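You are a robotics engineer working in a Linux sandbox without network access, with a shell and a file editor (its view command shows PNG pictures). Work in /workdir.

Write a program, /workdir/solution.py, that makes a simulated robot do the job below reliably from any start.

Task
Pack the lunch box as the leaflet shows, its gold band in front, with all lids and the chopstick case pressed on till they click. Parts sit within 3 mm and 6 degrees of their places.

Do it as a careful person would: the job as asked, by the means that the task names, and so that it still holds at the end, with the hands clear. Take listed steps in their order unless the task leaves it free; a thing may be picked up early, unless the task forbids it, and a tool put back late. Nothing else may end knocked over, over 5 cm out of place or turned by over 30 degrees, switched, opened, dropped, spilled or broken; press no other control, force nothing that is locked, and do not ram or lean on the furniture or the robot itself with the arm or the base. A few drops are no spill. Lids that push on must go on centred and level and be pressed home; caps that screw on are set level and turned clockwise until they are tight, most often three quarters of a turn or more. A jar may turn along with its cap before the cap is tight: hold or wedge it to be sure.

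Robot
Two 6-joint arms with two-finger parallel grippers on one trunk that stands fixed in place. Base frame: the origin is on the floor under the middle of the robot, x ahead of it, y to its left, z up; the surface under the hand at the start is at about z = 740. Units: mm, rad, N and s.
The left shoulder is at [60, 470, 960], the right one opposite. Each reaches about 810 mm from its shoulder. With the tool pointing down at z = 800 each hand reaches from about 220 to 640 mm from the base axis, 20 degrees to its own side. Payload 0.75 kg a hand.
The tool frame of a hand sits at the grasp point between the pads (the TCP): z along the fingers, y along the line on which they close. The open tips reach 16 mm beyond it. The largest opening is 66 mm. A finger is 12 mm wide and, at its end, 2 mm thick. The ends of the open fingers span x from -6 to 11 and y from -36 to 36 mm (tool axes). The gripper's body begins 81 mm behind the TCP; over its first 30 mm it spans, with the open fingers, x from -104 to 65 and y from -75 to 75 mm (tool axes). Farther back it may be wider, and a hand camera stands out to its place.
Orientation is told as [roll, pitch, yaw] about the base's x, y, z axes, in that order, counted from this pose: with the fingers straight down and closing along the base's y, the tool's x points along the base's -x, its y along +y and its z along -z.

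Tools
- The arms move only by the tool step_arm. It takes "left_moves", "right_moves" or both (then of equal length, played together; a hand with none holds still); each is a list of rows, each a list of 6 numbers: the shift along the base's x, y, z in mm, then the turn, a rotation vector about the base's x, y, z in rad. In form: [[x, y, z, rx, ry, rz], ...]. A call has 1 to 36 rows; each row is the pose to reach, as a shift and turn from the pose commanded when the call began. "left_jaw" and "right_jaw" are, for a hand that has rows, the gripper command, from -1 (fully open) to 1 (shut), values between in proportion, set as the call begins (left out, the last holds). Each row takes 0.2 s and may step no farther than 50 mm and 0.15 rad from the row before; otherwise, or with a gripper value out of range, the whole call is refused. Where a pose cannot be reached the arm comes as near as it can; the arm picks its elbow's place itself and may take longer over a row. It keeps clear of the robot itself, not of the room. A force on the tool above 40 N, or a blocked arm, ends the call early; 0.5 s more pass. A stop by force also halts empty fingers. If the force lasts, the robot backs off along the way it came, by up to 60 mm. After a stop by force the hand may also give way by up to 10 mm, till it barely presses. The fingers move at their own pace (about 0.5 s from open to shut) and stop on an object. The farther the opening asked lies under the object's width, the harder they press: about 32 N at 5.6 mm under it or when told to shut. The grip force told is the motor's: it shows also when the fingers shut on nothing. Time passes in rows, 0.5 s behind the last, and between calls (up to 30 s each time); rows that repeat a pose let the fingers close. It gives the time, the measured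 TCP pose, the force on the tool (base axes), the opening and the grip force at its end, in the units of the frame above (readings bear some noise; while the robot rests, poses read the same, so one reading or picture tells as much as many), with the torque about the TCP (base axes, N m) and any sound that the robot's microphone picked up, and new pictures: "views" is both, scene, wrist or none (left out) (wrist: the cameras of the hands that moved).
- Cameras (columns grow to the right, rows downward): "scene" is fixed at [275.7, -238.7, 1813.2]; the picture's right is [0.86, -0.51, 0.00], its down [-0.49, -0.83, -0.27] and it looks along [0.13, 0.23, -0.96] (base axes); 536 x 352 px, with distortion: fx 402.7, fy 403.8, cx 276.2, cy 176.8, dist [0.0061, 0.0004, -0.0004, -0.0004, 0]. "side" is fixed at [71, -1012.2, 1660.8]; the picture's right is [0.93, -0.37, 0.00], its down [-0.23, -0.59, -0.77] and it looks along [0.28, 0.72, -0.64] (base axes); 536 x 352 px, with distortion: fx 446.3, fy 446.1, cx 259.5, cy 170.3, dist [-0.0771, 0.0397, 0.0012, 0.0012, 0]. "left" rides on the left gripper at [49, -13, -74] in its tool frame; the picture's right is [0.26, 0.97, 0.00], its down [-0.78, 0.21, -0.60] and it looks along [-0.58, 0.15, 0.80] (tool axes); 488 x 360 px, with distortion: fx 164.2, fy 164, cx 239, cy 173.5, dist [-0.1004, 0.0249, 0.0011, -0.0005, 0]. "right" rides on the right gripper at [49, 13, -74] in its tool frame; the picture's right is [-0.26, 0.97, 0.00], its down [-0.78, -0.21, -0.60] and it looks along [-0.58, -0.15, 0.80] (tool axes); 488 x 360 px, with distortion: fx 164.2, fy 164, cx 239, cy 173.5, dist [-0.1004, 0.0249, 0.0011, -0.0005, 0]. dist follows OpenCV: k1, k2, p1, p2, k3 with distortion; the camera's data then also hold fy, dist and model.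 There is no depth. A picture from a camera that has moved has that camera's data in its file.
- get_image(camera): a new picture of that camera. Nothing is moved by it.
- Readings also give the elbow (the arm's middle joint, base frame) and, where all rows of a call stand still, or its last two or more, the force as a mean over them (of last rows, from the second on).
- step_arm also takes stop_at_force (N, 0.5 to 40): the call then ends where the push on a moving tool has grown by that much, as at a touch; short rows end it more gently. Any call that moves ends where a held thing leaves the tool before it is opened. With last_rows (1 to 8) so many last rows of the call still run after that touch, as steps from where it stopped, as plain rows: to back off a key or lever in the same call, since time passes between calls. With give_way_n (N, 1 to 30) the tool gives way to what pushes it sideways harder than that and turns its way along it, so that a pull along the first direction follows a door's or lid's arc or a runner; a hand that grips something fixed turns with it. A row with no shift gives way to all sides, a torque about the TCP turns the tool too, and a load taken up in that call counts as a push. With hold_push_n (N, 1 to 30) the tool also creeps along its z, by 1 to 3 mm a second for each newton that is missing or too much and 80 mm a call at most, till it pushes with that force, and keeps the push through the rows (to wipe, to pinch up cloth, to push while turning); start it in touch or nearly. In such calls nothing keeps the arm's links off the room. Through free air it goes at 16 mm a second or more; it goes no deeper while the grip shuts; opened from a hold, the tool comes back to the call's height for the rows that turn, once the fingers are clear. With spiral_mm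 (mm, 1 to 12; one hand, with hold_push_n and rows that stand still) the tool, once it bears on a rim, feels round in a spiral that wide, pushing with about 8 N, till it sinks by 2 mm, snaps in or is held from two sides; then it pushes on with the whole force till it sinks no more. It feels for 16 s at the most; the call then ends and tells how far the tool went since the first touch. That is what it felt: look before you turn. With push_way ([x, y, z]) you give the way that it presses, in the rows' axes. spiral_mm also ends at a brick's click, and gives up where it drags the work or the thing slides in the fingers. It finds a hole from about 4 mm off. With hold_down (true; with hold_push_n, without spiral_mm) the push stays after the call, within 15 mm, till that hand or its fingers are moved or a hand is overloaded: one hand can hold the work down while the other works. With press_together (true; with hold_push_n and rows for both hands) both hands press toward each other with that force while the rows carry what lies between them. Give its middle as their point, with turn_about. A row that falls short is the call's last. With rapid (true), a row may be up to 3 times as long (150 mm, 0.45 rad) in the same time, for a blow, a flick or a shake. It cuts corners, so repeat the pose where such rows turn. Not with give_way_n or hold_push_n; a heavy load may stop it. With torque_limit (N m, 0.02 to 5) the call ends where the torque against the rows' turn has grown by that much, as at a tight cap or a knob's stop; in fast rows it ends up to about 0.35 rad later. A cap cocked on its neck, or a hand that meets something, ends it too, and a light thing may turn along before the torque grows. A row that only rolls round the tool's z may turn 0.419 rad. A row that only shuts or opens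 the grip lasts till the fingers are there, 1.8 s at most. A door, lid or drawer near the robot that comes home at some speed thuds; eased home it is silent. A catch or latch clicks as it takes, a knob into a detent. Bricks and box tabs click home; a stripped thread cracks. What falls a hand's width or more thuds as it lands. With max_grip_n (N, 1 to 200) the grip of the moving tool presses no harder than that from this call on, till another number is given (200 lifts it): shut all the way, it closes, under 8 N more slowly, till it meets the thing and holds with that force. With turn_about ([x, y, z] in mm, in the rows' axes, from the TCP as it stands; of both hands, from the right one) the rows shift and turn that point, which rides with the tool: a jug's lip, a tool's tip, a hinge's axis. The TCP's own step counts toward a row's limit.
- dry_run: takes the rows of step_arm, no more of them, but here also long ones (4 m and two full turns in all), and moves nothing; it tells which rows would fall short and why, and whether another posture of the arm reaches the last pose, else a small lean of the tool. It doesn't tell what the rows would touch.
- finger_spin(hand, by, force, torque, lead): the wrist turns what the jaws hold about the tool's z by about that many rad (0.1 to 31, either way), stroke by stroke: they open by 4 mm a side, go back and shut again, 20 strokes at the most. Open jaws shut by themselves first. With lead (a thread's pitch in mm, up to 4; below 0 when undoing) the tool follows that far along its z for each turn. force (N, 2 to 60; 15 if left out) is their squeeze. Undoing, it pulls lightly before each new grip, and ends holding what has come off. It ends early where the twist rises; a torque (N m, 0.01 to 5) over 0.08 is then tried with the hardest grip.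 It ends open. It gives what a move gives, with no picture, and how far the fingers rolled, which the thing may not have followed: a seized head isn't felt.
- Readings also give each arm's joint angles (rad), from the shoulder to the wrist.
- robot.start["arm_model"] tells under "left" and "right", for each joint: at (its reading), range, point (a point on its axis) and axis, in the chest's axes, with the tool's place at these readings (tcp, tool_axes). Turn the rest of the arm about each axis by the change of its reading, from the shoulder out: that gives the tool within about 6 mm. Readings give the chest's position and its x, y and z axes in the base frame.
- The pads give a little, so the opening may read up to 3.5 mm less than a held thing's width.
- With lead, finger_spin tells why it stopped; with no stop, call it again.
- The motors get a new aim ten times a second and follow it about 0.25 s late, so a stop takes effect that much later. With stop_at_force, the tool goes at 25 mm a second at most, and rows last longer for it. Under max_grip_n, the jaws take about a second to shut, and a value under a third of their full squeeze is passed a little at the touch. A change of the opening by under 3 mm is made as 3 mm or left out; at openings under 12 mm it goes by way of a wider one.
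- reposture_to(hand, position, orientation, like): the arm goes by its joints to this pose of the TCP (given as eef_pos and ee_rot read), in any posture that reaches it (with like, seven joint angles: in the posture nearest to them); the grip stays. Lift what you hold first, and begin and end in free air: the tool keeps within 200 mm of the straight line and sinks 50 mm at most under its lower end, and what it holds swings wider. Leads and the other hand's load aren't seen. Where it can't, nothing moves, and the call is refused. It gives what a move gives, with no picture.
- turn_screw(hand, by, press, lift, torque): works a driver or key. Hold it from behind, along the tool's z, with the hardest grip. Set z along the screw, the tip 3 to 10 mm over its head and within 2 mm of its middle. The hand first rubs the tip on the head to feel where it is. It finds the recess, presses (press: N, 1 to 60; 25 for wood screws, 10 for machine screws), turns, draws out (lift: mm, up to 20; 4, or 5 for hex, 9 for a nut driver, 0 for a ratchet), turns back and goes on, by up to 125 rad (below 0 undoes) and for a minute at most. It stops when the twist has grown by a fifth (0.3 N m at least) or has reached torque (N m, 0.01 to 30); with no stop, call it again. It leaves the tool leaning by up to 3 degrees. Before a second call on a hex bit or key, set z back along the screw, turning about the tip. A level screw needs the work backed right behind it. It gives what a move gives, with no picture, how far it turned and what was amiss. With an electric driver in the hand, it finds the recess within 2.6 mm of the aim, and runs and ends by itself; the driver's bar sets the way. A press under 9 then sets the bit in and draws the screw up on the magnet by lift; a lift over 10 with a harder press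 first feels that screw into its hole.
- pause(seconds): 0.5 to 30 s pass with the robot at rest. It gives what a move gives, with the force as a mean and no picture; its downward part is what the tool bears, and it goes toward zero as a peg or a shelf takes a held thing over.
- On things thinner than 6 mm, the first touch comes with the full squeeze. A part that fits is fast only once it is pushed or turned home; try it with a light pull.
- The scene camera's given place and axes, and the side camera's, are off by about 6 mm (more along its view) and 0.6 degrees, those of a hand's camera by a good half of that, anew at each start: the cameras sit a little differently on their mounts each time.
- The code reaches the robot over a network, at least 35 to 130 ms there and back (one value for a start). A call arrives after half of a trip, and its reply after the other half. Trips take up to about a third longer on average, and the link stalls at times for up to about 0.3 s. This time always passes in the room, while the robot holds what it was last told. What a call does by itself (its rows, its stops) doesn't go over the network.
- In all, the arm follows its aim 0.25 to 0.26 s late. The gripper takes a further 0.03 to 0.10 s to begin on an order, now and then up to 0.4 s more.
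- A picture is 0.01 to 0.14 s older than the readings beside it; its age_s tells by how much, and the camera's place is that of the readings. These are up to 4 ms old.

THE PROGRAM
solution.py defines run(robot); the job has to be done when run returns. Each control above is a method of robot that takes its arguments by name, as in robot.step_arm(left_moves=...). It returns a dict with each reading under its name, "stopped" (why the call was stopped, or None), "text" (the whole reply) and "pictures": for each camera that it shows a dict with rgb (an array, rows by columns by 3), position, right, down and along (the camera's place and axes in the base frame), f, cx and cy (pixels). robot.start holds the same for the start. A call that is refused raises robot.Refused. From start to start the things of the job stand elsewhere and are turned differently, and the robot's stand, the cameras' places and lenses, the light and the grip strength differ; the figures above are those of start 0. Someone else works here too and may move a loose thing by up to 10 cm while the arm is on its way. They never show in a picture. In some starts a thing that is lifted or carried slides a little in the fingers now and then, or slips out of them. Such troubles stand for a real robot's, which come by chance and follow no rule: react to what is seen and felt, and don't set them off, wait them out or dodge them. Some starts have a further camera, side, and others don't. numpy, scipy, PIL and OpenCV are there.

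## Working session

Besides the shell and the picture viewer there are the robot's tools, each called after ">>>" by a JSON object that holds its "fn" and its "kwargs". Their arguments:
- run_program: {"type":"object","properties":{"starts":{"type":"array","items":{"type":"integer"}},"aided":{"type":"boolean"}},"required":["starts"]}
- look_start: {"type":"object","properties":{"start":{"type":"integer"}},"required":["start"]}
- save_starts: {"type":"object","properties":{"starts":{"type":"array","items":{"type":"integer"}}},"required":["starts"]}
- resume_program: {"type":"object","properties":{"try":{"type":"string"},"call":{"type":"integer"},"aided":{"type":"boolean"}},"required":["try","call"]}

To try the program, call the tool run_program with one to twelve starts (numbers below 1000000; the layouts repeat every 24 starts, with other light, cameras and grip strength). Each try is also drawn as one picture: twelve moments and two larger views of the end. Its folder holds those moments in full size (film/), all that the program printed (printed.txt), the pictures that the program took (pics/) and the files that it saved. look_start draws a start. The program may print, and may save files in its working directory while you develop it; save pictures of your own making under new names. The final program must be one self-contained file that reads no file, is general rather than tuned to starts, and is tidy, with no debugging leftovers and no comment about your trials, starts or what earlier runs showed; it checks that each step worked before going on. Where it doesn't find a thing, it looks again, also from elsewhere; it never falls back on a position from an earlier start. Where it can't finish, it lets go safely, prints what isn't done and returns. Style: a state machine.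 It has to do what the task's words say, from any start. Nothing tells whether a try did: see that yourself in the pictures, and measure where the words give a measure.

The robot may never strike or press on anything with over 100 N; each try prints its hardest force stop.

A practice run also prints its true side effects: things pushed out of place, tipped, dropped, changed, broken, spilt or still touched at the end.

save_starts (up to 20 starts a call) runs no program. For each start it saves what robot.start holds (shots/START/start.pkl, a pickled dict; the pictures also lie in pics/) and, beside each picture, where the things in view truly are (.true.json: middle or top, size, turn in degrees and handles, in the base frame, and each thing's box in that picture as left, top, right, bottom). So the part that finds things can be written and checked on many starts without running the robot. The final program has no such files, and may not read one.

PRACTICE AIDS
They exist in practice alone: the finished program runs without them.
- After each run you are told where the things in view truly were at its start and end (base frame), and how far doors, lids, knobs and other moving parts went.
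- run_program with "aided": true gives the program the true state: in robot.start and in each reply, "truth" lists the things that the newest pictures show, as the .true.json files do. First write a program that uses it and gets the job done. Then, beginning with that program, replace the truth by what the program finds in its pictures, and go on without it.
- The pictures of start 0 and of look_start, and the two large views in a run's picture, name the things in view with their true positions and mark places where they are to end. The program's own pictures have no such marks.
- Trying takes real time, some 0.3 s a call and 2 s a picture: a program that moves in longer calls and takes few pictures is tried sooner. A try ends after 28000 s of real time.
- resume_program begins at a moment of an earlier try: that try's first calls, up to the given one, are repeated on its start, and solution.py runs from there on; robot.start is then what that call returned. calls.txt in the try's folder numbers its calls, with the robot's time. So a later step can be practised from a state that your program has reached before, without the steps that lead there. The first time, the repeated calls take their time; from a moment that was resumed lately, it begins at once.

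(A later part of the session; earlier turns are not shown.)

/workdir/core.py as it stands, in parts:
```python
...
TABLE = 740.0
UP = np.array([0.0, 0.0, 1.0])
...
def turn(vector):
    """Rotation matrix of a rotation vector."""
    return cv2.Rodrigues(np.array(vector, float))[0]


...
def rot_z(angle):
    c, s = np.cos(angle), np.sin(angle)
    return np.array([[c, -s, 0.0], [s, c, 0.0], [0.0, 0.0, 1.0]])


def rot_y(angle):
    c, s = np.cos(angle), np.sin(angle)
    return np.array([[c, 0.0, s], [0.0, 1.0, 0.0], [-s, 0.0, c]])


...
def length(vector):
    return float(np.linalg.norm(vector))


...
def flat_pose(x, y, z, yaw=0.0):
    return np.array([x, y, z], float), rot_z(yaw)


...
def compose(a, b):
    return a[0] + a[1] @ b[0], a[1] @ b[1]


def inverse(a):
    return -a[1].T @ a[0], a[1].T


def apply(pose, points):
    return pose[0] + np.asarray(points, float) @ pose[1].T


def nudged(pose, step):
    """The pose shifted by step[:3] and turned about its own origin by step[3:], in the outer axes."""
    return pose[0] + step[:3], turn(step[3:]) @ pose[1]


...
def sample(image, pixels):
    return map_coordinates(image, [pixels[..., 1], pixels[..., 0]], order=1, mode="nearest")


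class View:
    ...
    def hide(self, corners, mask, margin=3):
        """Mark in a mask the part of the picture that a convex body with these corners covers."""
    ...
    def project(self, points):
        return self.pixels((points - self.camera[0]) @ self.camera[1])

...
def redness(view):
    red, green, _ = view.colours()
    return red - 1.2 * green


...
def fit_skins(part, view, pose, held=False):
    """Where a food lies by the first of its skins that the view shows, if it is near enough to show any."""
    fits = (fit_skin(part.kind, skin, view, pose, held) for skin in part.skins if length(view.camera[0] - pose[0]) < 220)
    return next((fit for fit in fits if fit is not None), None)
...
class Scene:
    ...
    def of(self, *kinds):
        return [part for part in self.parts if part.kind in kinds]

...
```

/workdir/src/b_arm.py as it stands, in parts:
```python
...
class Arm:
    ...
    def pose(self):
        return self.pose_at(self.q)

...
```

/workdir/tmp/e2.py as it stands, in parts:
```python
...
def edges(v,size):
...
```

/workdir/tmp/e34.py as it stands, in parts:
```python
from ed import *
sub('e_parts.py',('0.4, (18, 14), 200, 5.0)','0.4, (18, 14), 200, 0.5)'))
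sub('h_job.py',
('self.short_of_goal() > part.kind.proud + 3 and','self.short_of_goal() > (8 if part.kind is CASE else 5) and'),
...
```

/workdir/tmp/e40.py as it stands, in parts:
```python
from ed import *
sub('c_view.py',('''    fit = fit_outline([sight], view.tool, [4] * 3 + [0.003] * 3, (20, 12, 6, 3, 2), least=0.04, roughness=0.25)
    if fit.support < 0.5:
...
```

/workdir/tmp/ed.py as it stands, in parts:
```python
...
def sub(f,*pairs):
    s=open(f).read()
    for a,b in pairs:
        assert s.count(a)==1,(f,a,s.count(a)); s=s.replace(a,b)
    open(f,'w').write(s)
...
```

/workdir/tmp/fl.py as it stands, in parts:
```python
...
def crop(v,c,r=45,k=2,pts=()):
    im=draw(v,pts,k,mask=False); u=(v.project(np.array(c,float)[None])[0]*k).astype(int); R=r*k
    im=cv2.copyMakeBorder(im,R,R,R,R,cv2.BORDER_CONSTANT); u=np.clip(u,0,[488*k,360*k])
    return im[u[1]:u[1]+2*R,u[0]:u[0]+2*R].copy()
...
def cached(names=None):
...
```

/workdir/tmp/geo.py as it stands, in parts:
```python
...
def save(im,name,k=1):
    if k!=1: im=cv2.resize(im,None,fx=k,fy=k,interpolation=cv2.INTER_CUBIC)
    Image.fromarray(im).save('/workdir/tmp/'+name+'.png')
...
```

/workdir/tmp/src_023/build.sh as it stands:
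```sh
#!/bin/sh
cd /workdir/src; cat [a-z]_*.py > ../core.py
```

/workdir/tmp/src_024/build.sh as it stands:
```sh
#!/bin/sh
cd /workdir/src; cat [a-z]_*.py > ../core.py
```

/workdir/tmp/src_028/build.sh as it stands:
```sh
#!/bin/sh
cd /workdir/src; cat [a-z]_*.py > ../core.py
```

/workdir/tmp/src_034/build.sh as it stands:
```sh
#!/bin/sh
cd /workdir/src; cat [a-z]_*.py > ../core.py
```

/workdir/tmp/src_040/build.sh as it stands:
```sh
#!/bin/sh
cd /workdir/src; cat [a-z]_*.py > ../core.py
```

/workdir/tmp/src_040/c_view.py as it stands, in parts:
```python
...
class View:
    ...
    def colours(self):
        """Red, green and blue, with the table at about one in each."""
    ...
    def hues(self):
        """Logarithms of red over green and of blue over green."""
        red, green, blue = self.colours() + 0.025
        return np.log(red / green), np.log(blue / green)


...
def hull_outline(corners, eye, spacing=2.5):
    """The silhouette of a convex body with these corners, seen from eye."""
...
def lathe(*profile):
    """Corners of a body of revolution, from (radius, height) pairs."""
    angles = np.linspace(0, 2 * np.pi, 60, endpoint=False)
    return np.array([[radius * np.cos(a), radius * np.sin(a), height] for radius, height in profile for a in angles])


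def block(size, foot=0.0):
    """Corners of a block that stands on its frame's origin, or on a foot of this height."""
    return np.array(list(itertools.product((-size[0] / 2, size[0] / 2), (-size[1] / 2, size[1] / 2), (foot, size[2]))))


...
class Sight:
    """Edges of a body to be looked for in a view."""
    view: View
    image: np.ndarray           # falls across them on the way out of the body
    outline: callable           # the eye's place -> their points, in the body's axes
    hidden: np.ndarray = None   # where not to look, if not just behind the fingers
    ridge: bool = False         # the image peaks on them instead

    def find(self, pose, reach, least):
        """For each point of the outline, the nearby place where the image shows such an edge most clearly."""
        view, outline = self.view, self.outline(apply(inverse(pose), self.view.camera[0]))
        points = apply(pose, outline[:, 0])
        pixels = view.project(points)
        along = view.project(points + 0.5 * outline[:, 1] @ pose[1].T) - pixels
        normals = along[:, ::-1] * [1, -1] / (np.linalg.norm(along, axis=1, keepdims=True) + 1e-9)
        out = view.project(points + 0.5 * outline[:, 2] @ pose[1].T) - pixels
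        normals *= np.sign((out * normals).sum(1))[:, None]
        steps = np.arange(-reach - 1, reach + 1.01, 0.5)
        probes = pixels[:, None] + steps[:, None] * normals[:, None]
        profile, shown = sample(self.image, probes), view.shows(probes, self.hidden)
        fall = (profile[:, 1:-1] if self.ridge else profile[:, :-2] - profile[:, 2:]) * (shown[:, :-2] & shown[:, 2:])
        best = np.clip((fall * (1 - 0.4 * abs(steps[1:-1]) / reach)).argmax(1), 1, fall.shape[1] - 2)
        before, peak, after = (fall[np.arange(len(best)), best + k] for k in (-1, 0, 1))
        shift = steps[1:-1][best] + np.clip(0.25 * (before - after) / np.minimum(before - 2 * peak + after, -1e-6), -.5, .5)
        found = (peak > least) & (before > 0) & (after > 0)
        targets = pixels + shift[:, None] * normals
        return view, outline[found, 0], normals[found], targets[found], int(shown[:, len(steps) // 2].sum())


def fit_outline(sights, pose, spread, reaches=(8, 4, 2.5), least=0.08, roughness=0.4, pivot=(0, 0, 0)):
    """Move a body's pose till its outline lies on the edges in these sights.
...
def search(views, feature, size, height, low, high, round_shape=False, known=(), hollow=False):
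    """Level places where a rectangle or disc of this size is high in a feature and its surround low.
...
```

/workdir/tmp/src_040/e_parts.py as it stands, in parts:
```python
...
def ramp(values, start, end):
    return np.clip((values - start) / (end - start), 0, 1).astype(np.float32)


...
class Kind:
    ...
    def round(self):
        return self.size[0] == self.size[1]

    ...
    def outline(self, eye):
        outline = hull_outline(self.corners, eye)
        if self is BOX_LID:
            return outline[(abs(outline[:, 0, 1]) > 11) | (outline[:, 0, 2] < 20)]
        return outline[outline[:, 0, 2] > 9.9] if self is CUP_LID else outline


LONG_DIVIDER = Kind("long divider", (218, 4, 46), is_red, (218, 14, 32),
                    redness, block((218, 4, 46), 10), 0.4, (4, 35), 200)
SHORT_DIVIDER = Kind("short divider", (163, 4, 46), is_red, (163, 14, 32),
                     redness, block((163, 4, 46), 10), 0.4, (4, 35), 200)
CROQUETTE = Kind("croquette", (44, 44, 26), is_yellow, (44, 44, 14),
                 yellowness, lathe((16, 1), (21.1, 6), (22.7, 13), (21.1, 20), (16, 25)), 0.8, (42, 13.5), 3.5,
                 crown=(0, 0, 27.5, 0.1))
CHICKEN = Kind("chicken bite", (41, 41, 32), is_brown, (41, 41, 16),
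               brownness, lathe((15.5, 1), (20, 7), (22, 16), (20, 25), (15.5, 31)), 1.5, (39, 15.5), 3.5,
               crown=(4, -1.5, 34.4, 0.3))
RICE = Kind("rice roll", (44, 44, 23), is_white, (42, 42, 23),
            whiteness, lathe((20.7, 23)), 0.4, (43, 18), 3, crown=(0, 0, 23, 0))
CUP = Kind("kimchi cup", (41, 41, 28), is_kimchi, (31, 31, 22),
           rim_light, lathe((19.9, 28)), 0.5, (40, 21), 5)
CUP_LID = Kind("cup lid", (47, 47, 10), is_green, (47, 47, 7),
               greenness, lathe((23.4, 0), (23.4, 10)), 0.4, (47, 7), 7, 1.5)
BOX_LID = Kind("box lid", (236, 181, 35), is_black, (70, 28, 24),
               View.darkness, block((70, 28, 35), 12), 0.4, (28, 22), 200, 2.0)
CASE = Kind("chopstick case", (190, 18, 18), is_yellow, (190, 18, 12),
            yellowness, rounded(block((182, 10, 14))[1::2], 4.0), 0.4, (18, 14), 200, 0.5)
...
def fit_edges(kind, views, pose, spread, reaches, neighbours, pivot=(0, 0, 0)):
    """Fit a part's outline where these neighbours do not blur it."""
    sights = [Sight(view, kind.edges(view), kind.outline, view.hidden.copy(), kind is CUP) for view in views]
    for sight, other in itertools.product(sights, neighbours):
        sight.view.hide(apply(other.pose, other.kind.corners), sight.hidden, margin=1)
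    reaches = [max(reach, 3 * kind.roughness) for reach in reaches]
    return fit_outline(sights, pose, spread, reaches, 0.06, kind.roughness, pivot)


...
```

View /workdir/tmp/a.png

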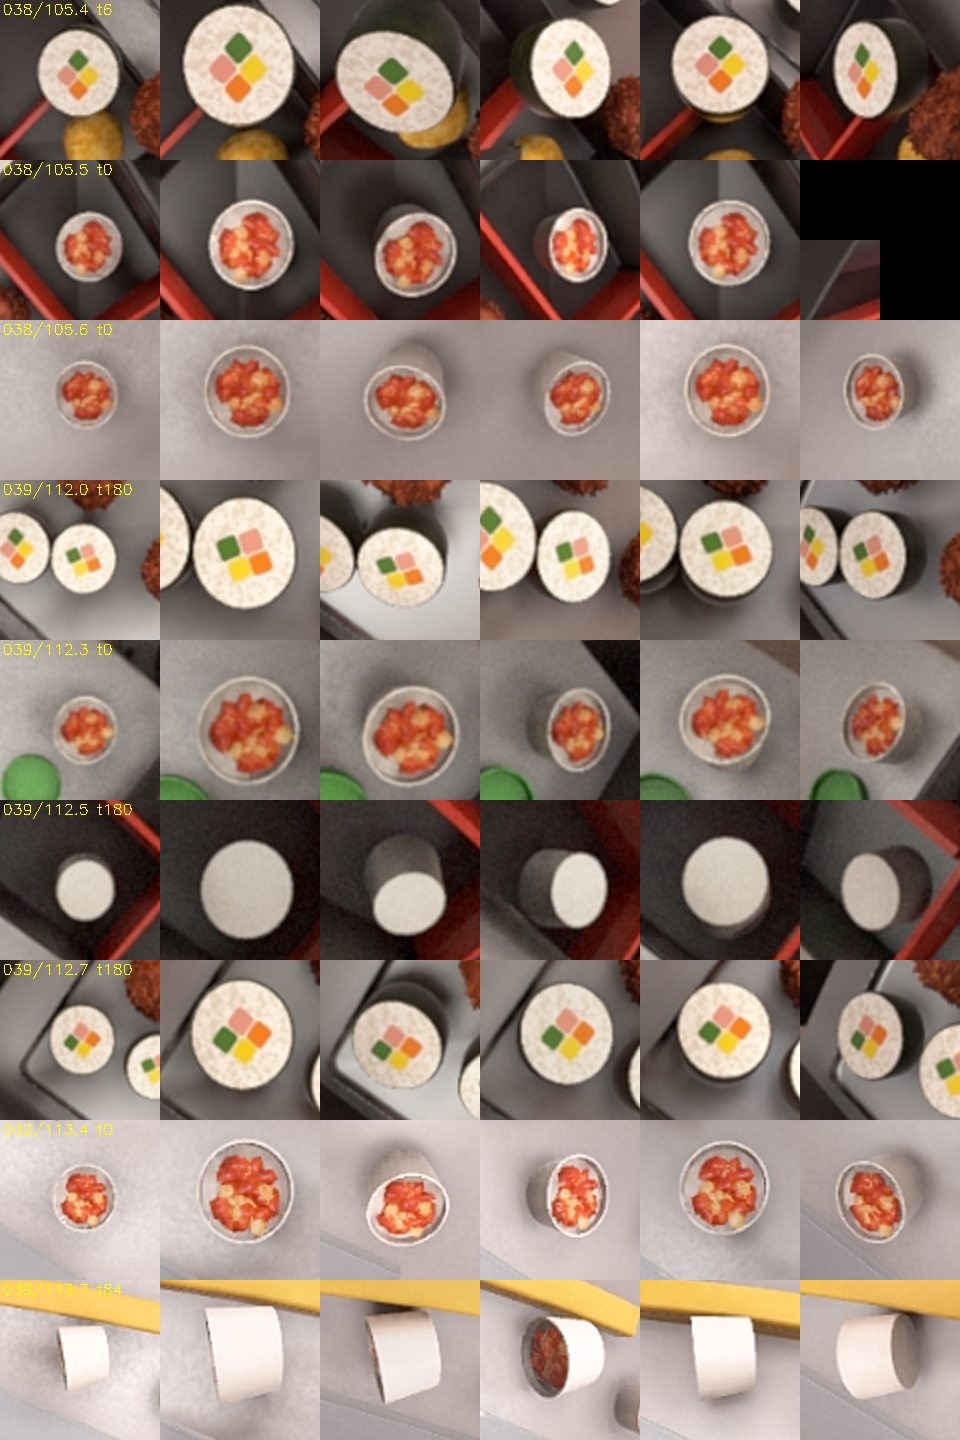

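```bash
cd /workdir/tmp; python - <<'P'
from ed import *
sub('c_view.py',('''    ridge: bool = False         # the image peaks on them instead
''','''    sense: str = "falls"        # what the image does on them: "falls", "peaks", or "steps" either way
'''),
('''        fall = (profile[:, 1:-1] if self.ridge else profile[:, :-2] - profile[:, 2:]) * (shown[:, :-2] & shown[:, 2:])
''','''        fall = profile[:, :-2] - profile[:, 2:]
        fall = {"falls": fall, "peaks": profile[:, 1:-1], "steps": abs(fall)}[self.sense] * (shown[:, :-2] & shown[:, 2:])
'''))
sub('e_parts.py',('''    sights = [Sight(view, kind.edges(view), kind.outline, view.hidden.copy(), kind is CUP) for view in views]
''','''    sense = "peaks" if kind is CUP else "falls"
    sights = [Sight(view, kind.edges(view), kind.outline, view.hidden.copy(), sense) for view in views]
'''))
open('fa_fallen.py','w').write('')
import os; os.remove('fa_fallen.py'); os.rename('h_job.py','i_job.py')
open('h_fallen.py','w').write('''# ---------------------------------------------------------------- parts that have fallen, and may lie any way up

BODIES = {LONG_DIVIDER: block(LONG_DIVIDER.size), SHORT_DIVIDER: block(SHORT_DIVIDER.size),
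          CROQUETTE: CROQUETTE.corners, CHICKEN: CHICKEN.corners, CUP_LID: CUP_LID.corners, BOX_LID: BOX_LID.corners,
          RICE: lathe((21.6, 0), (21.6, 23)), CUP: lathe((17.5, 0), (20.5, 28)),
          CASE: np.vstack([CASE.corners, CASE.corners * [1, 1, -1] + 18 * UP])}


def middle_of(kind):
    return (BODIES[kind].min(0) + BODIES[kind].max(0)) / 2


def body_outline(kind, eye):
    """The silhouette of a whole part; of a pale one, also the rim of the end that faces the eye."""
    body = BODIES[kind]
    if kind is BOX_LID:
        return kind.outline(eye)
    ends = [body[body[:, 2] == z] for z in (0, kind.size[2]) if kind in (RICE, CUP) and (eye[2] - z) * (z - 1) > 20 * abs(z - 1)]
    return np.vstack([hull_outline(corners, eye, 2.5 if kind.round else 5.0) for corners in [body] + ends])


def brightness(view):
    return np.log(view.colours().mean(0) + 0.25)


def body_sights(kind, views):
    if kind in (RICE, CUP):
        return [Sight(view, brightness(view), lambda eye: body_outline(kind, eye), sense="steps") for view in views]
    return [Sight(view, kind.edges(view), lambda eye: body_outline(kind, eye)) for view in views]


def fit_body(kind, sights, pose, across, turned, reaches):
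    spread = [across] * 3 + [turned, turned, 1e-3 if kind.round else turned]
    reaches = [max(reach, 3 * kind.roughness) for reach in reaches]
    return fit_outline(sights, pose, spread, reaches, 0.04, max(kind.roughness, 0.5), middle_of(kind))


def is_nori(view):
    return ramp(view.colours().max(0), 0.5, 0.35) * ramp(view.hues()[0], 0.03, -0.05) * ramp(view.hues()[1], -0.1, -0.25)


def tumbles(kind):
    """Turns from which a fit finds every way that a part can lie."""
    if kind.round:
        tilts = (0.8, 1.57, 2.35) if kind is CUP else (0.8, 1.57)
        return [np.eye(3)] + [rot_y(np.pi)] * (kind is CUP) + [rot_z(yaw) @ rot_y(tilt) for tilt in tilts for yaw in np.arange(6) * np.pi / 3]
    rolls = np.arange(4) * np.pi / 4 if kind.slots else (0.0, 0.3, -0.3)
    return [rot_y(pitch) @ turn([roll, 0, 0]) for roll in rolls for pitch in (0.0, 0.22, -0.22)]


def locate_fallen(scene, part, views, low, high):
    """The pose in which these views most clearly show a part, if they do."""
    kind, middle = part.kind, middle_of(part.kind)
    twins = [apply(other.pose, middle) for other in scene.of(kind) if other is not part]
    features = {CUP: (whiteness, is_kimchi), RICE: (is_white, is_nori)}.get(kind, (kind.colour,))
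    size = (34, 34) if kind.round else (kind.size[0], 40) if kind.slots else kind.patch[:2]
    found = [spot for feature in features for height in (12.0, 35.0, 65.0)
             for spot in search(views, feature, size, TABLE + height, low, high, kind.round, [(twin, 22.0) for twin in twins])[:3]]
    sights, fits = body_sights(kind, views), []
    for _, (point, heading) in found:
        for tumble in tumbles(kind):
            fits.append(fit_body(kind, sights, (point - heading @ tumble @ middle, heading @ tumble), 15.0, 0.5, (12, 8, 5, 3)))
    return fits
''')
P
sh ../src/build.sh; cat > tf.py <<'P'
from fl import *
import time
for F,job,part,V in cached(sys.argv[1:]):
    t=F['truth']; c=np.array(t['centre']); t0=time.time(); k=part.kind
    fits=C.locate_fallen(job.scene,part,V,F['at'][:2]-190,F['at'][:2]+190)
    cen=lambda f:C.apply(f.pose,k.size[2]/2*C.UP); til=lambda f:round(np.degrees(np.arccos(f.pose[1][2,2])))
    good=[f for f in fits if C.length(cen(f)-c)<6]; bad=[f for f in fits if C.length(cen(f)-c)>15 and f.count>40]
    d=lambda L:(lambda f:f'{f.support:.2f}/{f.count} t{til(f)} {np.round(cen(f)-c).astype(int)}')(max(L,key=lambda f:f.support)) if L else '-'
    print(F['id'],k.name[:7],t['tilt'],'|',d(good),len(good),'| bad',d(bad),f'{len(fits)} {time.time()-t0:.0f}s',flush=True)
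P
(timeout 560 python tf.py croq chick cup box > o1.txt &  timeout 560 python tf.py kimchi rice long short chop > o2.txt; wait); sort -k2,2 -s o1.txt o2.txt
```

```text
038/105.9 box lid 1 | 1.00/404 t1 [ 0  5 -2] 18 | bad 0.45/140 t2 [-126  224   12] 81 3s
039/112.8 box lid 3 | 0.97/389 t3 [ 1  4 -1] 9 | bad 0.66/62 t5 [-104  -45   -1] 81 3s
039/113.9 box lid 3 | 0.88/364 t2 [-2  0 -1] 12 | bad 0.63/180 t24 [-188  159  -31] 81 3s
039/114.9 box lid 12 | - 0 | bad 0.47/57 t49 [-123   92   21] 81 4s
039/115.8 box lid 19 | - 0 | bad 0.54/144 t26 [-106  251  -28] 81 3s
038/105.2 chicken 0 | - 0 | bad 0.56/62 t84 [   3 -109  -40] 117 4s
038/105.3 chicken 160 | - 0 | bad 0.87/69 t110 [-15 156 -33] 117 4s
039/112.6 chicken 78 | 0.98/311 t78 [-2  3 -1] 34 | bad 0.62/98 t86 [-121 -202    8] 117 4s
039/113.0 chicken 0 | 0.75/245 t30 [-1 -1  0] 26 | bad 0.69/124 t73 [ 26 -86   5] 117 4s
039/113.3 chicken 7 | 0.95/311 t34 [-2 -1 -1] 39 | bad 0.57/98 t57 [-127 -140    1] 117 4s
039/114.3 chicken 160 | - 0 | bad 0.84/265 t52 [48  8  4] 117 4s
039/115.1 chicken 0 | 0.90/291 t16 [ 1  5 -2] 13 | bad 0.59/119 t121 [-16 -97 -39] 117 4s
039/115.5 chicken 16 | 0.80/263 t5 [ 0  4 -2] 38 | bad 0.98/321 t121 [ 70 -51  44] 117 4s
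038/105.10 chopsti 1 | 0.96/454 t4 [-1  6  1] 27 | bad 0.52/201 t4 [-10 101   1] 81 3s
039/112.9 chopsti 84 | 0.92/401 t21 [2 4 0] 26 | bad 0.74/191 t21 [19 92 32] 81 4s
039/113.10 chopsti 90 | 0.99/469 t1 [-3  0  0] 18 | bad 0.76/359 t3 [-10  26   0] 63 3s
039/115.9 chopsti 0 | - 0 | bad 0.74/189 t2 [-102  -19    0] 81 4s
038/105.0 croquet 159 | 0.99/330 t17 [-3  4  3] 9 | bad 0.44/121 t31 [181 115  -6] 117 4s
038/105.1 croquet 160 | - 0 | bad 0.32/96 t99 [144   3  22] 104 3s
039/112.2 croquet 0 | 1.00/337 t169 [2 3 1] 27 | bad 0.44/108 t73 [173  61  10] 117 4s
039/113.6 croquet 0 | 1.00/334 t1 [-1  0 -1] 32 | bad 0.98/322 t2 [ 70 103  -1] 104 3s
039/114.0 croquet 17 | 0.90/301 t174 [ 5  3 -1] 5 | bad 0.98/318 t3 [114 112  -5] 104 4s
039/114.5 croquet 159 | 0.63/195 t41 [4 4 2] 1 | bad 0.82/158 t28 [ 28 147   6] 117 4s
039/115.3 croquet 0 | 1.00/338 t0 [ 1  5 -1] 26 | bad 0.98/305 t0 [ 81 149  -1] 117 4s
038/105.7 cup lid 20 | 0.81/283 t31 [-1  6  1] 29 | bad 0.84/288 t17 [ 43 -24   5] 91 3s
038/105.8 cup lid 121 | 0.97/315 t60 [-1  5  1] 18 | bad 0.90/184 t19 [ 127 -193  -16] 78 3s
039/112.1 cup lid 180 | 0.82/291 t3 [2 4 2] 20 | bad 0.28/89 t136 [ 0  2 19] 65 2s
039/112.4 cup lid 0 | 0.84/297 t2 [ 1  3 -1] 32 | bad 0.90/73 t13 [-94 129  -5] 91 3s
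039/113.2 cup lid 180 | 0.86/308 t2 [-3  1  2] 32 | bad 0.90/170 t14 [  36 -133    1] 78 3s
039/113.5 cup lid 0 | 0.77/274 t1 [-3  1  0] 37 | bad 0.56/126 t15 [-32  92  10] 91 3s
039/114.7 cup lid 0 | - 0 | bad 0.31/102 t133 [ 3  2 19] 52 2s
039/114.8 cup lid 123 | - 0 | bad 0.51/55 t15 [  -4 -143  -15] 78 3s
039/115.6 cup lid 0 | - 0 | bad 0.88/292 t6 [ 128 -108   12] 65 3s
039/115.7 cup lid 0 | - 0 | bad 0.75/259 t17 [-48  25   2] 91 3s
038/105.5 kimchi  0 | 0.90/472 t1 [-2  5  3] 1 | bad 0.78/397 t8 [ 41 145  45] 360 14s
038/105.6 kimchi  0 | 0.59/343 t159 [-2  5  3] 8 | bad 0.56/277 t24 [175 -82  15] 360 13s
039/112.3 kimchi  0 | 0.60/369 t13 [1 6 0] 10 | bad 0.70/162 t14 [ 79 248  -1] 360 13s
039/112.5 kimchi  180 | 0.81/462 t179 [2 4 2] 32 | bad 0.57/119 t152 [-94 178  38] 360 15s
039/113.4 kimchi  0 | 0.59/338 t170 [-4  0  2] 18 | bad 0.50/70 t158 [-55 190  66] 360 14s
039/113.7 kimchi  84 | 0.82/328 t86 [-3  1  0] 24 | bad 0.60/53 t15 [-93 212  47] 320 13s
039/114.1 kimchi  180 | 0.47/230 t104 [4 1 0] 3 | bad 0.81/401 t5 [170 232  -5] 360 15s
039/114.4 kimchi  84 | - 0 | bad 0.47/75 t86 [  2 180  52] 340 13s
039/115.2 kimchi  180 | 0.52/322 t12 [ 2  4 -3] 11 | bad 0.45/98 t91 [ 16 151  24] 360 13s
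039/115.4 kimchi  84 | - 0 | bad 0.65/64 t40 [-80 209  51] 220 8s
040/116.0 long di 5 | - 0 | bad 0.69/333 t25 [ 64 155  -5] 108 5s
040/117.0 long di 91 | 0.94/541 t89 [1 0 1] 27 | bad 0.71/386 t90 [ -6 -27   6] 108 5s
040/118.0 long di 90 | - 0 | bad 0.44/253 t98 [-17 104   3] 108 5s
040/119.0 long di 70 | 0.93/541 t113 [-2 -3 -1] 18 | bad 0.63/357 t8 [ 78 150  16] 108 5s
038/105.4 rice ro 6 | 0.69/454 t7 [-4  3 -1] 12 | bad 0.51/191 t34 [-17 103 -56] 156 7s
039/112.0 rice ro 180 | 0.70/462 t1 [-1  3 -1] 20 | bad 0.35/188 t55 [-52 -42  -5] 117 5s
039/112.7 rice ro 180 | 0.74/489 t4 [-1  1 -2] 9 | bad 0.51/300 t10 [  75 -206   12] 117 5s
039/113.8 rice ro 74 | 0.31/152 t113 [ 0  0 -2] 8 | bad 0.42/106 t54 [ -45 -101   17] 234 10s
039/114.2 rice ro 180 | - 0 | bad 0.67/348 t4 [103   8   0] 130 6s
039/114.6 rice ro 84 | 0.36/238 t4 [ 5  1 -1] 5 | bad 0.54/98 t26 [ -66 -188   -7] 156 7s
039/115.0 rice ro 93 | 0.63/263 t94 [2 5 0] 2 | bad 0.44/211 t43 [159 101 -15] 195 8s
040/116.1 short d 74 | 0.94/439 t108 [ 0 -4 -1] 23 | bad 0.78/309 t167 [-35 -84  25] 108 4s
040/117.1 short d 42 | 0.72/316 t140 [1 1 1] 6 | bad 0.70/331 t105 [-49 -35  37] 108 4s
040/118.1 short d 93 | - 0 | bad 0.54/231 t30 [-14 -15  17] 108 5s
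040/119.1 short d 102 | 0.86/408 t79 [-1 -4 -1] 24 | bad 0.87/372 t113 [ -56 -102   -4] 108 5s
```

```bash
cd /workdir/tmp; cat > tf.py <<'P'
from fl import *
import time
rows=[]; tag=sys.argv[1]
for F,job,part,V in cached(sys.argv[2:]):
    t=F['truth']; c=np.array(t['centre'])+[-1,3,0]; t0=time.time(); k=part.kind
    fits=C.locate_fallen(job.scene,part,V,F['at'][:2]-190,F['at'][:2]+190)
    cen=lambda f:C.apply(f.pose,k.size[2]/2*C.UP); til=lambda f:round(np.degrees(np.arccos(f.pose[1][2,2])))
    tw=[C.apply(o.pose,k.size[2]/2*C.UP) for o in job.scene.of(k) if o is not part]
    fits=[f for f in fits if all(C.length(cen(f)-w)>18 for w in tw) and C.apply(f.pose,C.BODIES[k])[:,2].min()>734 and f.count>100]
    good=[f for f in fits if C.length(cen(f)-c)<9]; bad=[f for f in fits if C.length(cen(f)-c)>9]
    best=lambda L:max(L,key=lambda f:f.support)
    d=lambda L:(lambda f:f'{f.support:.2f}/{f.count} t{til(f)} {np.round(cen(f)-c).astype(int)}')(best(L)) if L else '-'
    ok=good and best(good) is best(fits) and (k is C.CHICKEN or k is C.CASE or min(abs(til(best(good))-t['tilt']),abs(180-til(best(good))-t['tilt']))<12)
    if not ok:
        print(F['id'],k.name[:7],t['tilt'],'|',d(good),len(good),'| bad',d(bad),flush=True)
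        big=max(k.size)>100; pts=lambda v,L,col:[(C.apply(best(L).pose,C.body_outline(k,C.apply(C.inverse(best(L).pose),v.camera[0]))[:,0]),col)] if L else []
        r=np.hstack([crop(v,c,*((80,1) if big else (40,2)),pts(v,good,(0,255,0))+pts(v,bad,(0,0,255))) for v in V]); cv2.putText(r,f"{F['id']} t{t['tilt']}",(2,14),0,.5,(255,255,0)); rows.append(r)
if rows: save(np.vstack(rows[:10]),tag)
P
(timeout 560 python tf.py a croq chick cup box long short chop > o1.txt &  timeout 560 python tf.py b kimchi rice  > o2.txt; wait); cat o1.txt o2.txt
```

```text
039/112.1 cup lid 180 | 0.83/293 t13 [3 2 3] 25 | bad 0.53/177 t33 [3 0 9]
039/115.6 cup lid 0 | 0.72/251 t18 [5 3 2] 11 | bad 0.50/169 t37 [5 2 8]
040/116.0 long di 5 | - 0 | bad 0.69/333 t25 [ 65 152  -5]
040/118.0 long di 90 | - 0 | bad 0.86/487 t96 [ -1 -12   2]
040/119.1 short d 102 | 0.86/408 t79 [ 0 -7 -1] 24 | bad 0.87/372 t113 [ -55 -105   -4]
038/105.6 kimchi  0 | 0.59/342 t167 [-3  3  2] 19 | bad 0.56/277 t24 [176 -85  15]
039/112.3 kimchi  0 | 0.60/369 t13 [2 3 0] 32 | bad 0.70/162 t14 [ 80 245  -1]
039/113.8 rice ro 74 | 0.31/152 t113 [ 1 -3 -2] 14 | bad 0.42/106 t54 [ -44 -104   17]
039/114.6 rice ro 84 | 0.47/208 t95 [ 6 -6 -1] 12 | bad 0.50/138 t4 [ -62 -180  -12]
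```

View /workdir/tmp/a.png

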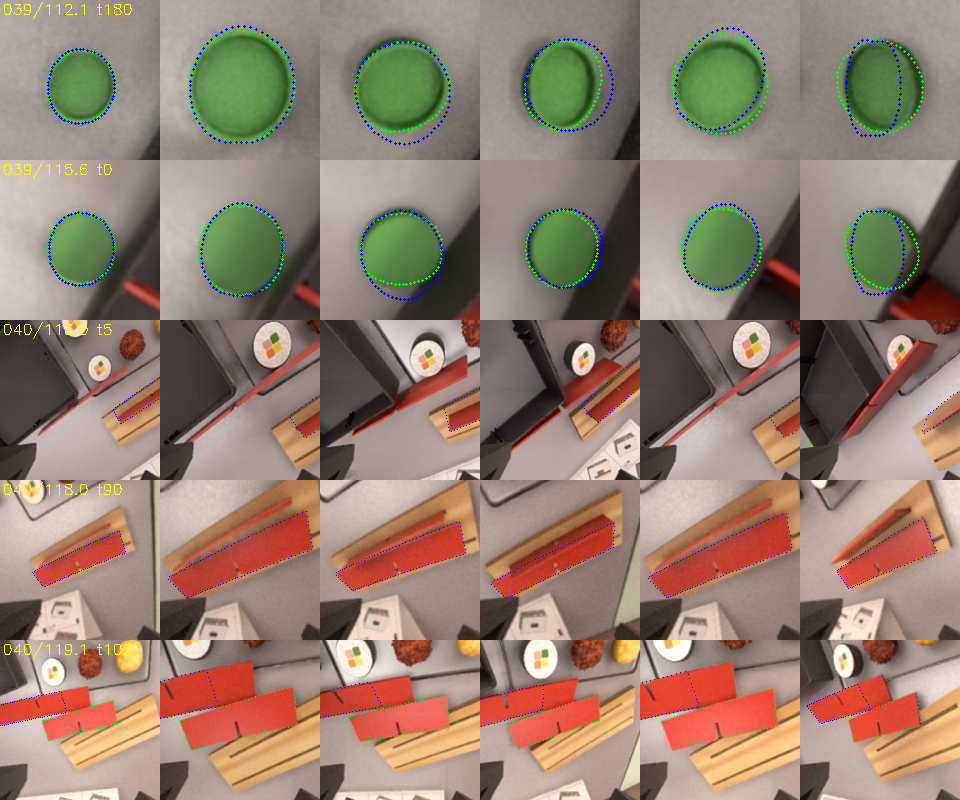

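View /workdir/tmp/b.png

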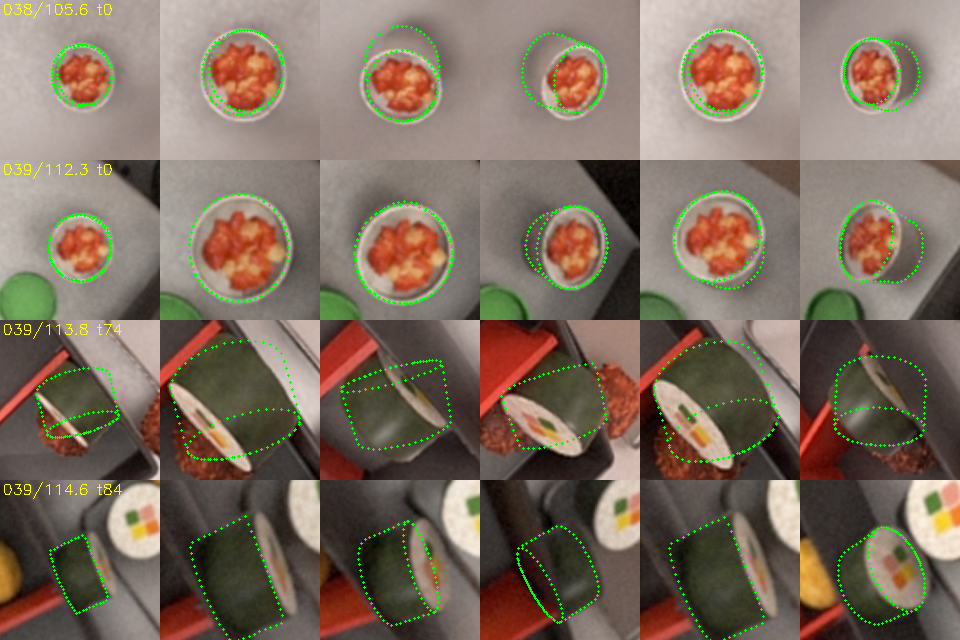

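```bash
cd /workdir/tmp; python - <<'P'
from ed import *
open('h_fallen.py','w').write('''# ---------------------------------------------------------------- parts that have fallen, and may lie any way up

BODIES = {LONG_DIVIDER: block(LONG_DIVIDER.size), SHORT_DIVIDER: block(SHORT_DIVIDER.size),
          CROQUETTE: CROQUETTE.corners, CHICKEN: CHICKEN.corners, CUP_LID: CUP_LID.corners, BOX_LID: BOX_LID.corners,
          RICE: lathe((21.6, 0), (21.6, 23)), CUP: lathe((17.5, 0), (20.5, 28)),
          CASE: np.vstack([CASE.corners, CASE.corners * [1, 1, -1] + 18 * UP])}


def middle_of(kind):
    return (BODIES[kind].min(0) + BODIES[kind].max(0)) / 2


def rolled(kind, pose, angle):
    """A part's pose, turned about its length."""
    middle, roll = middle_of(kind), turn([angle, 0, 0])
    return compose(pose, (middle - roll @ middle, roll))


def is_nori(view):
    warm, cool = (cv2.GaussianBlur(hue, (0, 0), 0.8) for hue in view.hues())
    return ramp(view.colours().max(0), 0.6, 0.45) * ramp(warm, 0.08, -0.1) * ramp(cool, -0.05, -0.3)


def body_sights(kind, view):
    """A whole part's silhouette in this view; of a pale one, also the rim of the end that faces the camera."""
    body = BODIES[kind]

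    def silhouette(eye):
        return kind.outline(eye) if kind is BOX_LID else hull_outline(body, eye, 2.5 if kind.round else 5.0)

    def rim(eye):
        end = body[body[:, 2] == kind.size[2] * (eye[2] > 0)]
        return hull_outline(end, eye)[:None if abs(eye[2] - kind.size[2] / 2) > 35 else 0]
    light = np.log(view.colours().mean(0) + 0.25)
    if kind is CUP:
        return [Sight(view, light, silhouette, sense="steps"), Sight(view, light, rim, sense="steps")]
    if kind is RICE:
        return [Sight(view, np.maximum(is_nori(view), ramp(light, -0.2, 0.3)), silhouette, sense="steps"), Sight(view, light, rim)]
    return [Sight(view, kind.colour(view) if kind is CUP_LID else kind.edges(view), silhouette)]


def fit_body(kind, sights, pose, across, turned, reaches=(12, 8, 5, 3)):
    spread = [across] * 3 + [turned, turned, 1e-3 if kind.round else turned]
    reaches = [max(reach, 3 * kind.roughness) for reach in reaches]
    return fit_outline(sights, pose, spread, reaches, 0.04, max(kind.roughness, 0.5), middle_of(kind))


def tumbles(kind):
    """Turns from which a fit finds every way that a part can lie, but for which end is up."""
    if kind.round:
        return [np.eye(3)] + [rot_z(step * np.pi / 6) @ rot_y(tilt) for tilt, steps in ((0.8, range(0, 12, 2)), (1.57, range(6)))
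                              for step in steps]
    rolls = np.arange(4) * np.pi / 4 if kind.slots else (0.0, 0.3, -0.3)
    return [rot_y(pitch) @ turn([roll, 0, 0]) for roll in rolls for pitch in (0.0, 0.22, -0.22)]


def shade(image, view, pose, points):
    return sample(image, view.project(apply(pose, points))).mean()


def shows_top(part, view, pose):
    """Whether the end of a round part that faces this view, as its top would in this pose, is its top."""
    kind, height = part.kind, part.kind.size[2]
    if kind is CUP:
        return shade(ramp(view.hues()[0], 0.3, 0.5), view, pose, lathe((4, height - 3), (9, height - 3))) > 0.3
    if kind is CUP_LID:
        rings = [shade(view.colours()[1], view, pose, lathe((radius, height))) for radius in np.arange(14.0, 22.6, 0.5)]
        say('  rings', np.round(np.array(rings) / rings[0], 2)) #dbg
        return max(max(rings[i:]) / rings[i] for i in range(len(rings))) < 1.05
    return fit_skins(part, view, pose) is not None


def right_way_up(part, views, pose):
    """A fitted pose, turned over if the views show that its top is on the other side."""
    kind, both = part.kind, (pose, rolled(part.kind, pose, np.pi))
    if kind.slots:
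        notch = np.array([[0.0, 0.0, z] for z in np.arange(28.0, 43.0) - 25 * (kind is SHORT_DIVIDER)])
        return min(both, key=lambda pose: sum(shade(redness(view), view, pose, notch) for view in views))
    if not kind.round:
        return max((rolled(kind, pose, step * np.pi / 2) for step in range(4)), key=lambda pose: pose[1][2, 2])
    centre = apply(pose, middle_of(kind))

    def facing(option):
        view, pose = option
        ray = view.camera[0] - centre
        return pose[1][:, 2] @ ray / length(ray) - length(ray) / 1000
    options = sorted(itertools.product(views, both), key=facing, reverse=True)
    level = flat_pose(*centre - middle_of(kind))
    if kind.edible and not (kind is RICE and abs(pose[1][2, 2]) < 0.9):
        top = max(views, key=lambda view: facing((view, level)))
        if shows_top(part, top, level):
            return level if kind is CHICKEN else max(both, key=lambda pose: pose[1][2, 2])
    for view, pose in options[:3 if kind.edible else 1]:
        if shows_top(part, view, pose):
            return pose
    return rolled(kind, options[0][1], np.pi)


def locate_fallen(scene, part, views, low, high):
    """How well, and in what pose, these views most clearly show a part that may lie any way up."""
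    kind, middle = part.kind, middle_of(part.kind)
    others = [other for other in scene.parts if other is not part and other is not scene.lid]
    for view, other in itertools.product(views, others):
        if other.kind.colour is kind.colour:
            view.hide(apply(other.pose, BODIES[other.kind]), view.hidden, margin=1)
    features = {CUP: (whiteness, is_kimchi), RICE: (is_white, is_nori)}.get(kind, (kind.colour,))
    sizes = [(34, 34)] if kind.round else [kind.patch[:2]] + [(kind.size[0], 40)] * kind.slots
    spots = [spot for feature, size, height in itertools.product(features, sizes, (12.0, 35.0, 65.0))
             for _, spot in search(views, feature, size, TABLE + height, low, high, kind.round)[:3]]
    sights = [sight for view in views for sight in body_sights(kind, view)]
    middles = np.array([apply(other.pose, middle_of(other.kind)) for other in others if other.kind.round])

    def worth(fit):
        centre = apply(fit.pose, middle)
        if apply(fit.pose, BODIES[kind])[:, 2].min() < TABLE - 5 or np.linalg.norm(middles - centre, axis=1).min() < 12:
            return 0.0
        return fit.support * fit.count / (fit.count + 25)
    starts = [(point - heading @ tumble @ middle, heading @ tumble) for point, heading in spots for tumble in tumbles(kind)]
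    fits = [fit_body(kind, sights, start, 15.0, 0.5) for start in starts]
    if not fits:
        return 0.0, None
    best = max(fits, key=worth)
    steps = np.vstack([np.eye(6), -np.eye(6)]) * [6, 6, 6, 0.2, 0.2, 0.2]
    for pose in (best.pose, rolled(kind, best.pose, np.pi))[:1 + (kind is CUP)]:
        fits += [fit_body(kind, sights, nudged(pose, step), 8.0, 0.3, (8, 5, 3, 2)) for step in steps]
    best = max(fits, key=worth)
    return worth(best), right_way_up(part, views, best.pose)
''')
P
sh ../src/build.sh; cat > tf.py <<'P'
from fl import *
import time
rows=[]; tag=sys.argv[1]
for F,job,part,V in cached(sys.argv[2:]):
    t=F['truth']; c=np.array(t['centre'])+[-1,3,0]; t0=time.time(); k=part.kind
    w,p=C.locate_fallen(job.scene,part,V,F['at'][:2]-190,F['at'][:2]+190)
    e=C.apply(p,k.size[2]/2*C.UP)-c; til=round(np.degrees(np.arccos(p[1][2,2])))
    ok=C.length(e)<(9 if k.round else 14) and (k is C.CASE or abs(til-t['tilt'])<(25 if k is C.CHICKEN else 12))
    print(F['id'][4:],k.name[:5],t['tilt'],f'{w:.2f} t{til}','' if ok else f'BAD {np.round(e).astype(int)}',end=' ; ',flush=True)
    if not ok:
        big=max(k.size)>100; pts=lambda v:[(C.apply(p,C.hull_outline(C.BODIES[k],C.apply(C.inverse(p),v.camera[0]))[:,0]),(0,255,0))]
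        r=np.hstack([crop(v,c,*((80,1) if big else (40,2)),pts(v)) for v in V]); cv2.putText(r,f"{F['id']} t{t['tilt']}",(2,14),0,.5,(255,255,0)); rows.append(r)
if rows: save(np.vstack(rows[:10]),tag)
P
(timeout 560 python tf.py a croq chick cup box long short chop > o1.txt &  timeout 560 python tf.py b kimchi rice  > o2.txt; wait); cat o1.txt o2.txt
```

```text
105.0 croqu 159 0.93 t164  ; 105.1 croqu 160 0.93 t19 BAD [-6  0  3] ; 105.2 chick 0 0.70 t0  ; 105.3 chick 160 0.85 t143  ; 105.7 cup l 20 0.78 t27  ; 105.8 cup l 121 0.77 t120  ; 105.9 box l 1 0.94 t1  ; 105.10 chops 1 0.94 t4  ; 112.1 cup l 180 0.68 t173  ; 112.2 croqu 0 0.93 t11  ; 112.4 cup l 0 0.67 t2  ; 112.6 chick 78 0.91 t102  ; 112.8 box l 3 0.94 t3  ; 112.9 chops 84 0.89 t21  ; 113.0 chick 0 0.70 t0  ; 113.2 cup l 180 0.63 t9 BAD [-2 -1  1] ; 113.3 chick 7 0.87 t0  ; 113.5 cup l 0 0.74 t10  ; 113.6 croqu 0 0.93 t1  ; 113.9 box l 3 0.90 t3  ; 113.10 chops 90 0.95 t1  ; 114.0 croqu 17 0.91 t17  ; 114.3 chick 160 0.91 t139  ; 114.5 croqu 159 0.90 t163  ; 114.7 cup l 0 0.73 t8  ; 114.8 cup l 123 0.61 t121  ; 114.9 box l 12 0.91 t11  ; 115.1 chick 0 0.83 t0  ; 115.3 croqu 0 0.93 t4  ; 115.5 chick 16 0.73 t0  ; 115.6 cup l 0 0.48 t14 BAD [5 4 1] ; 115.7 cup l 0 0.26 t47 BAD [-44  20  11] ; 115.8 box l 19 0.92 t19  ; 115.9 chops 0 0.95 t4  ; 116.0 long  5 0.78 t5  ; 116.1 short 74 0.94 t72  ; 117.0 long  91 0.93 t90  ; 117.1 short 42 0.73 t107 BAD [-48 -38  36] ; 118.0 long  90 0.89 t92  ; 118.1 short 93 0.94 t93  ; 119.0 long  70 0.90 t67  ; 119.1 short 102 0.83 t101  ; 105.4 rice  6 0.58 t8  ; 105.5 kimch 0 0.89 t1  ; 105.6 kimch 0 0.58 t157 BAD [179 -86  13] ; 112.0 rice  180 0.25 t58 BAD [-2 -3 16] ; 112.3 kimch 0 0.66 t4  ; 112.5 kimch 180 0.79 t179  ; 112.7 rice  180 0.66 t5 BAD [ 0 -1 -2] ; 113.4 kimch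 0 0.43 t151 BAD [-97 221  53] ; 113.7 kimch 84 0.53 t151 BAD [-85 203  46] ; 113.8 rice  74 0.35 t141 BAD [ -45 -120    0] ; 114.1 kimch 180 0.81 t180  ; 114.2 rice  180 0.73 t1 BAD [ 8 -1  0] ; 114.4 kimch 84 0.72 t84  ; 114.6 rice  84 0.43 t86 BAD [ -62 -174   19] ; 115.0 rice  93 0.39 t94  ; 115.2 kimch 180 0.74 t178  ; 115.4 kimch 84 0.68 t88  ; 
```

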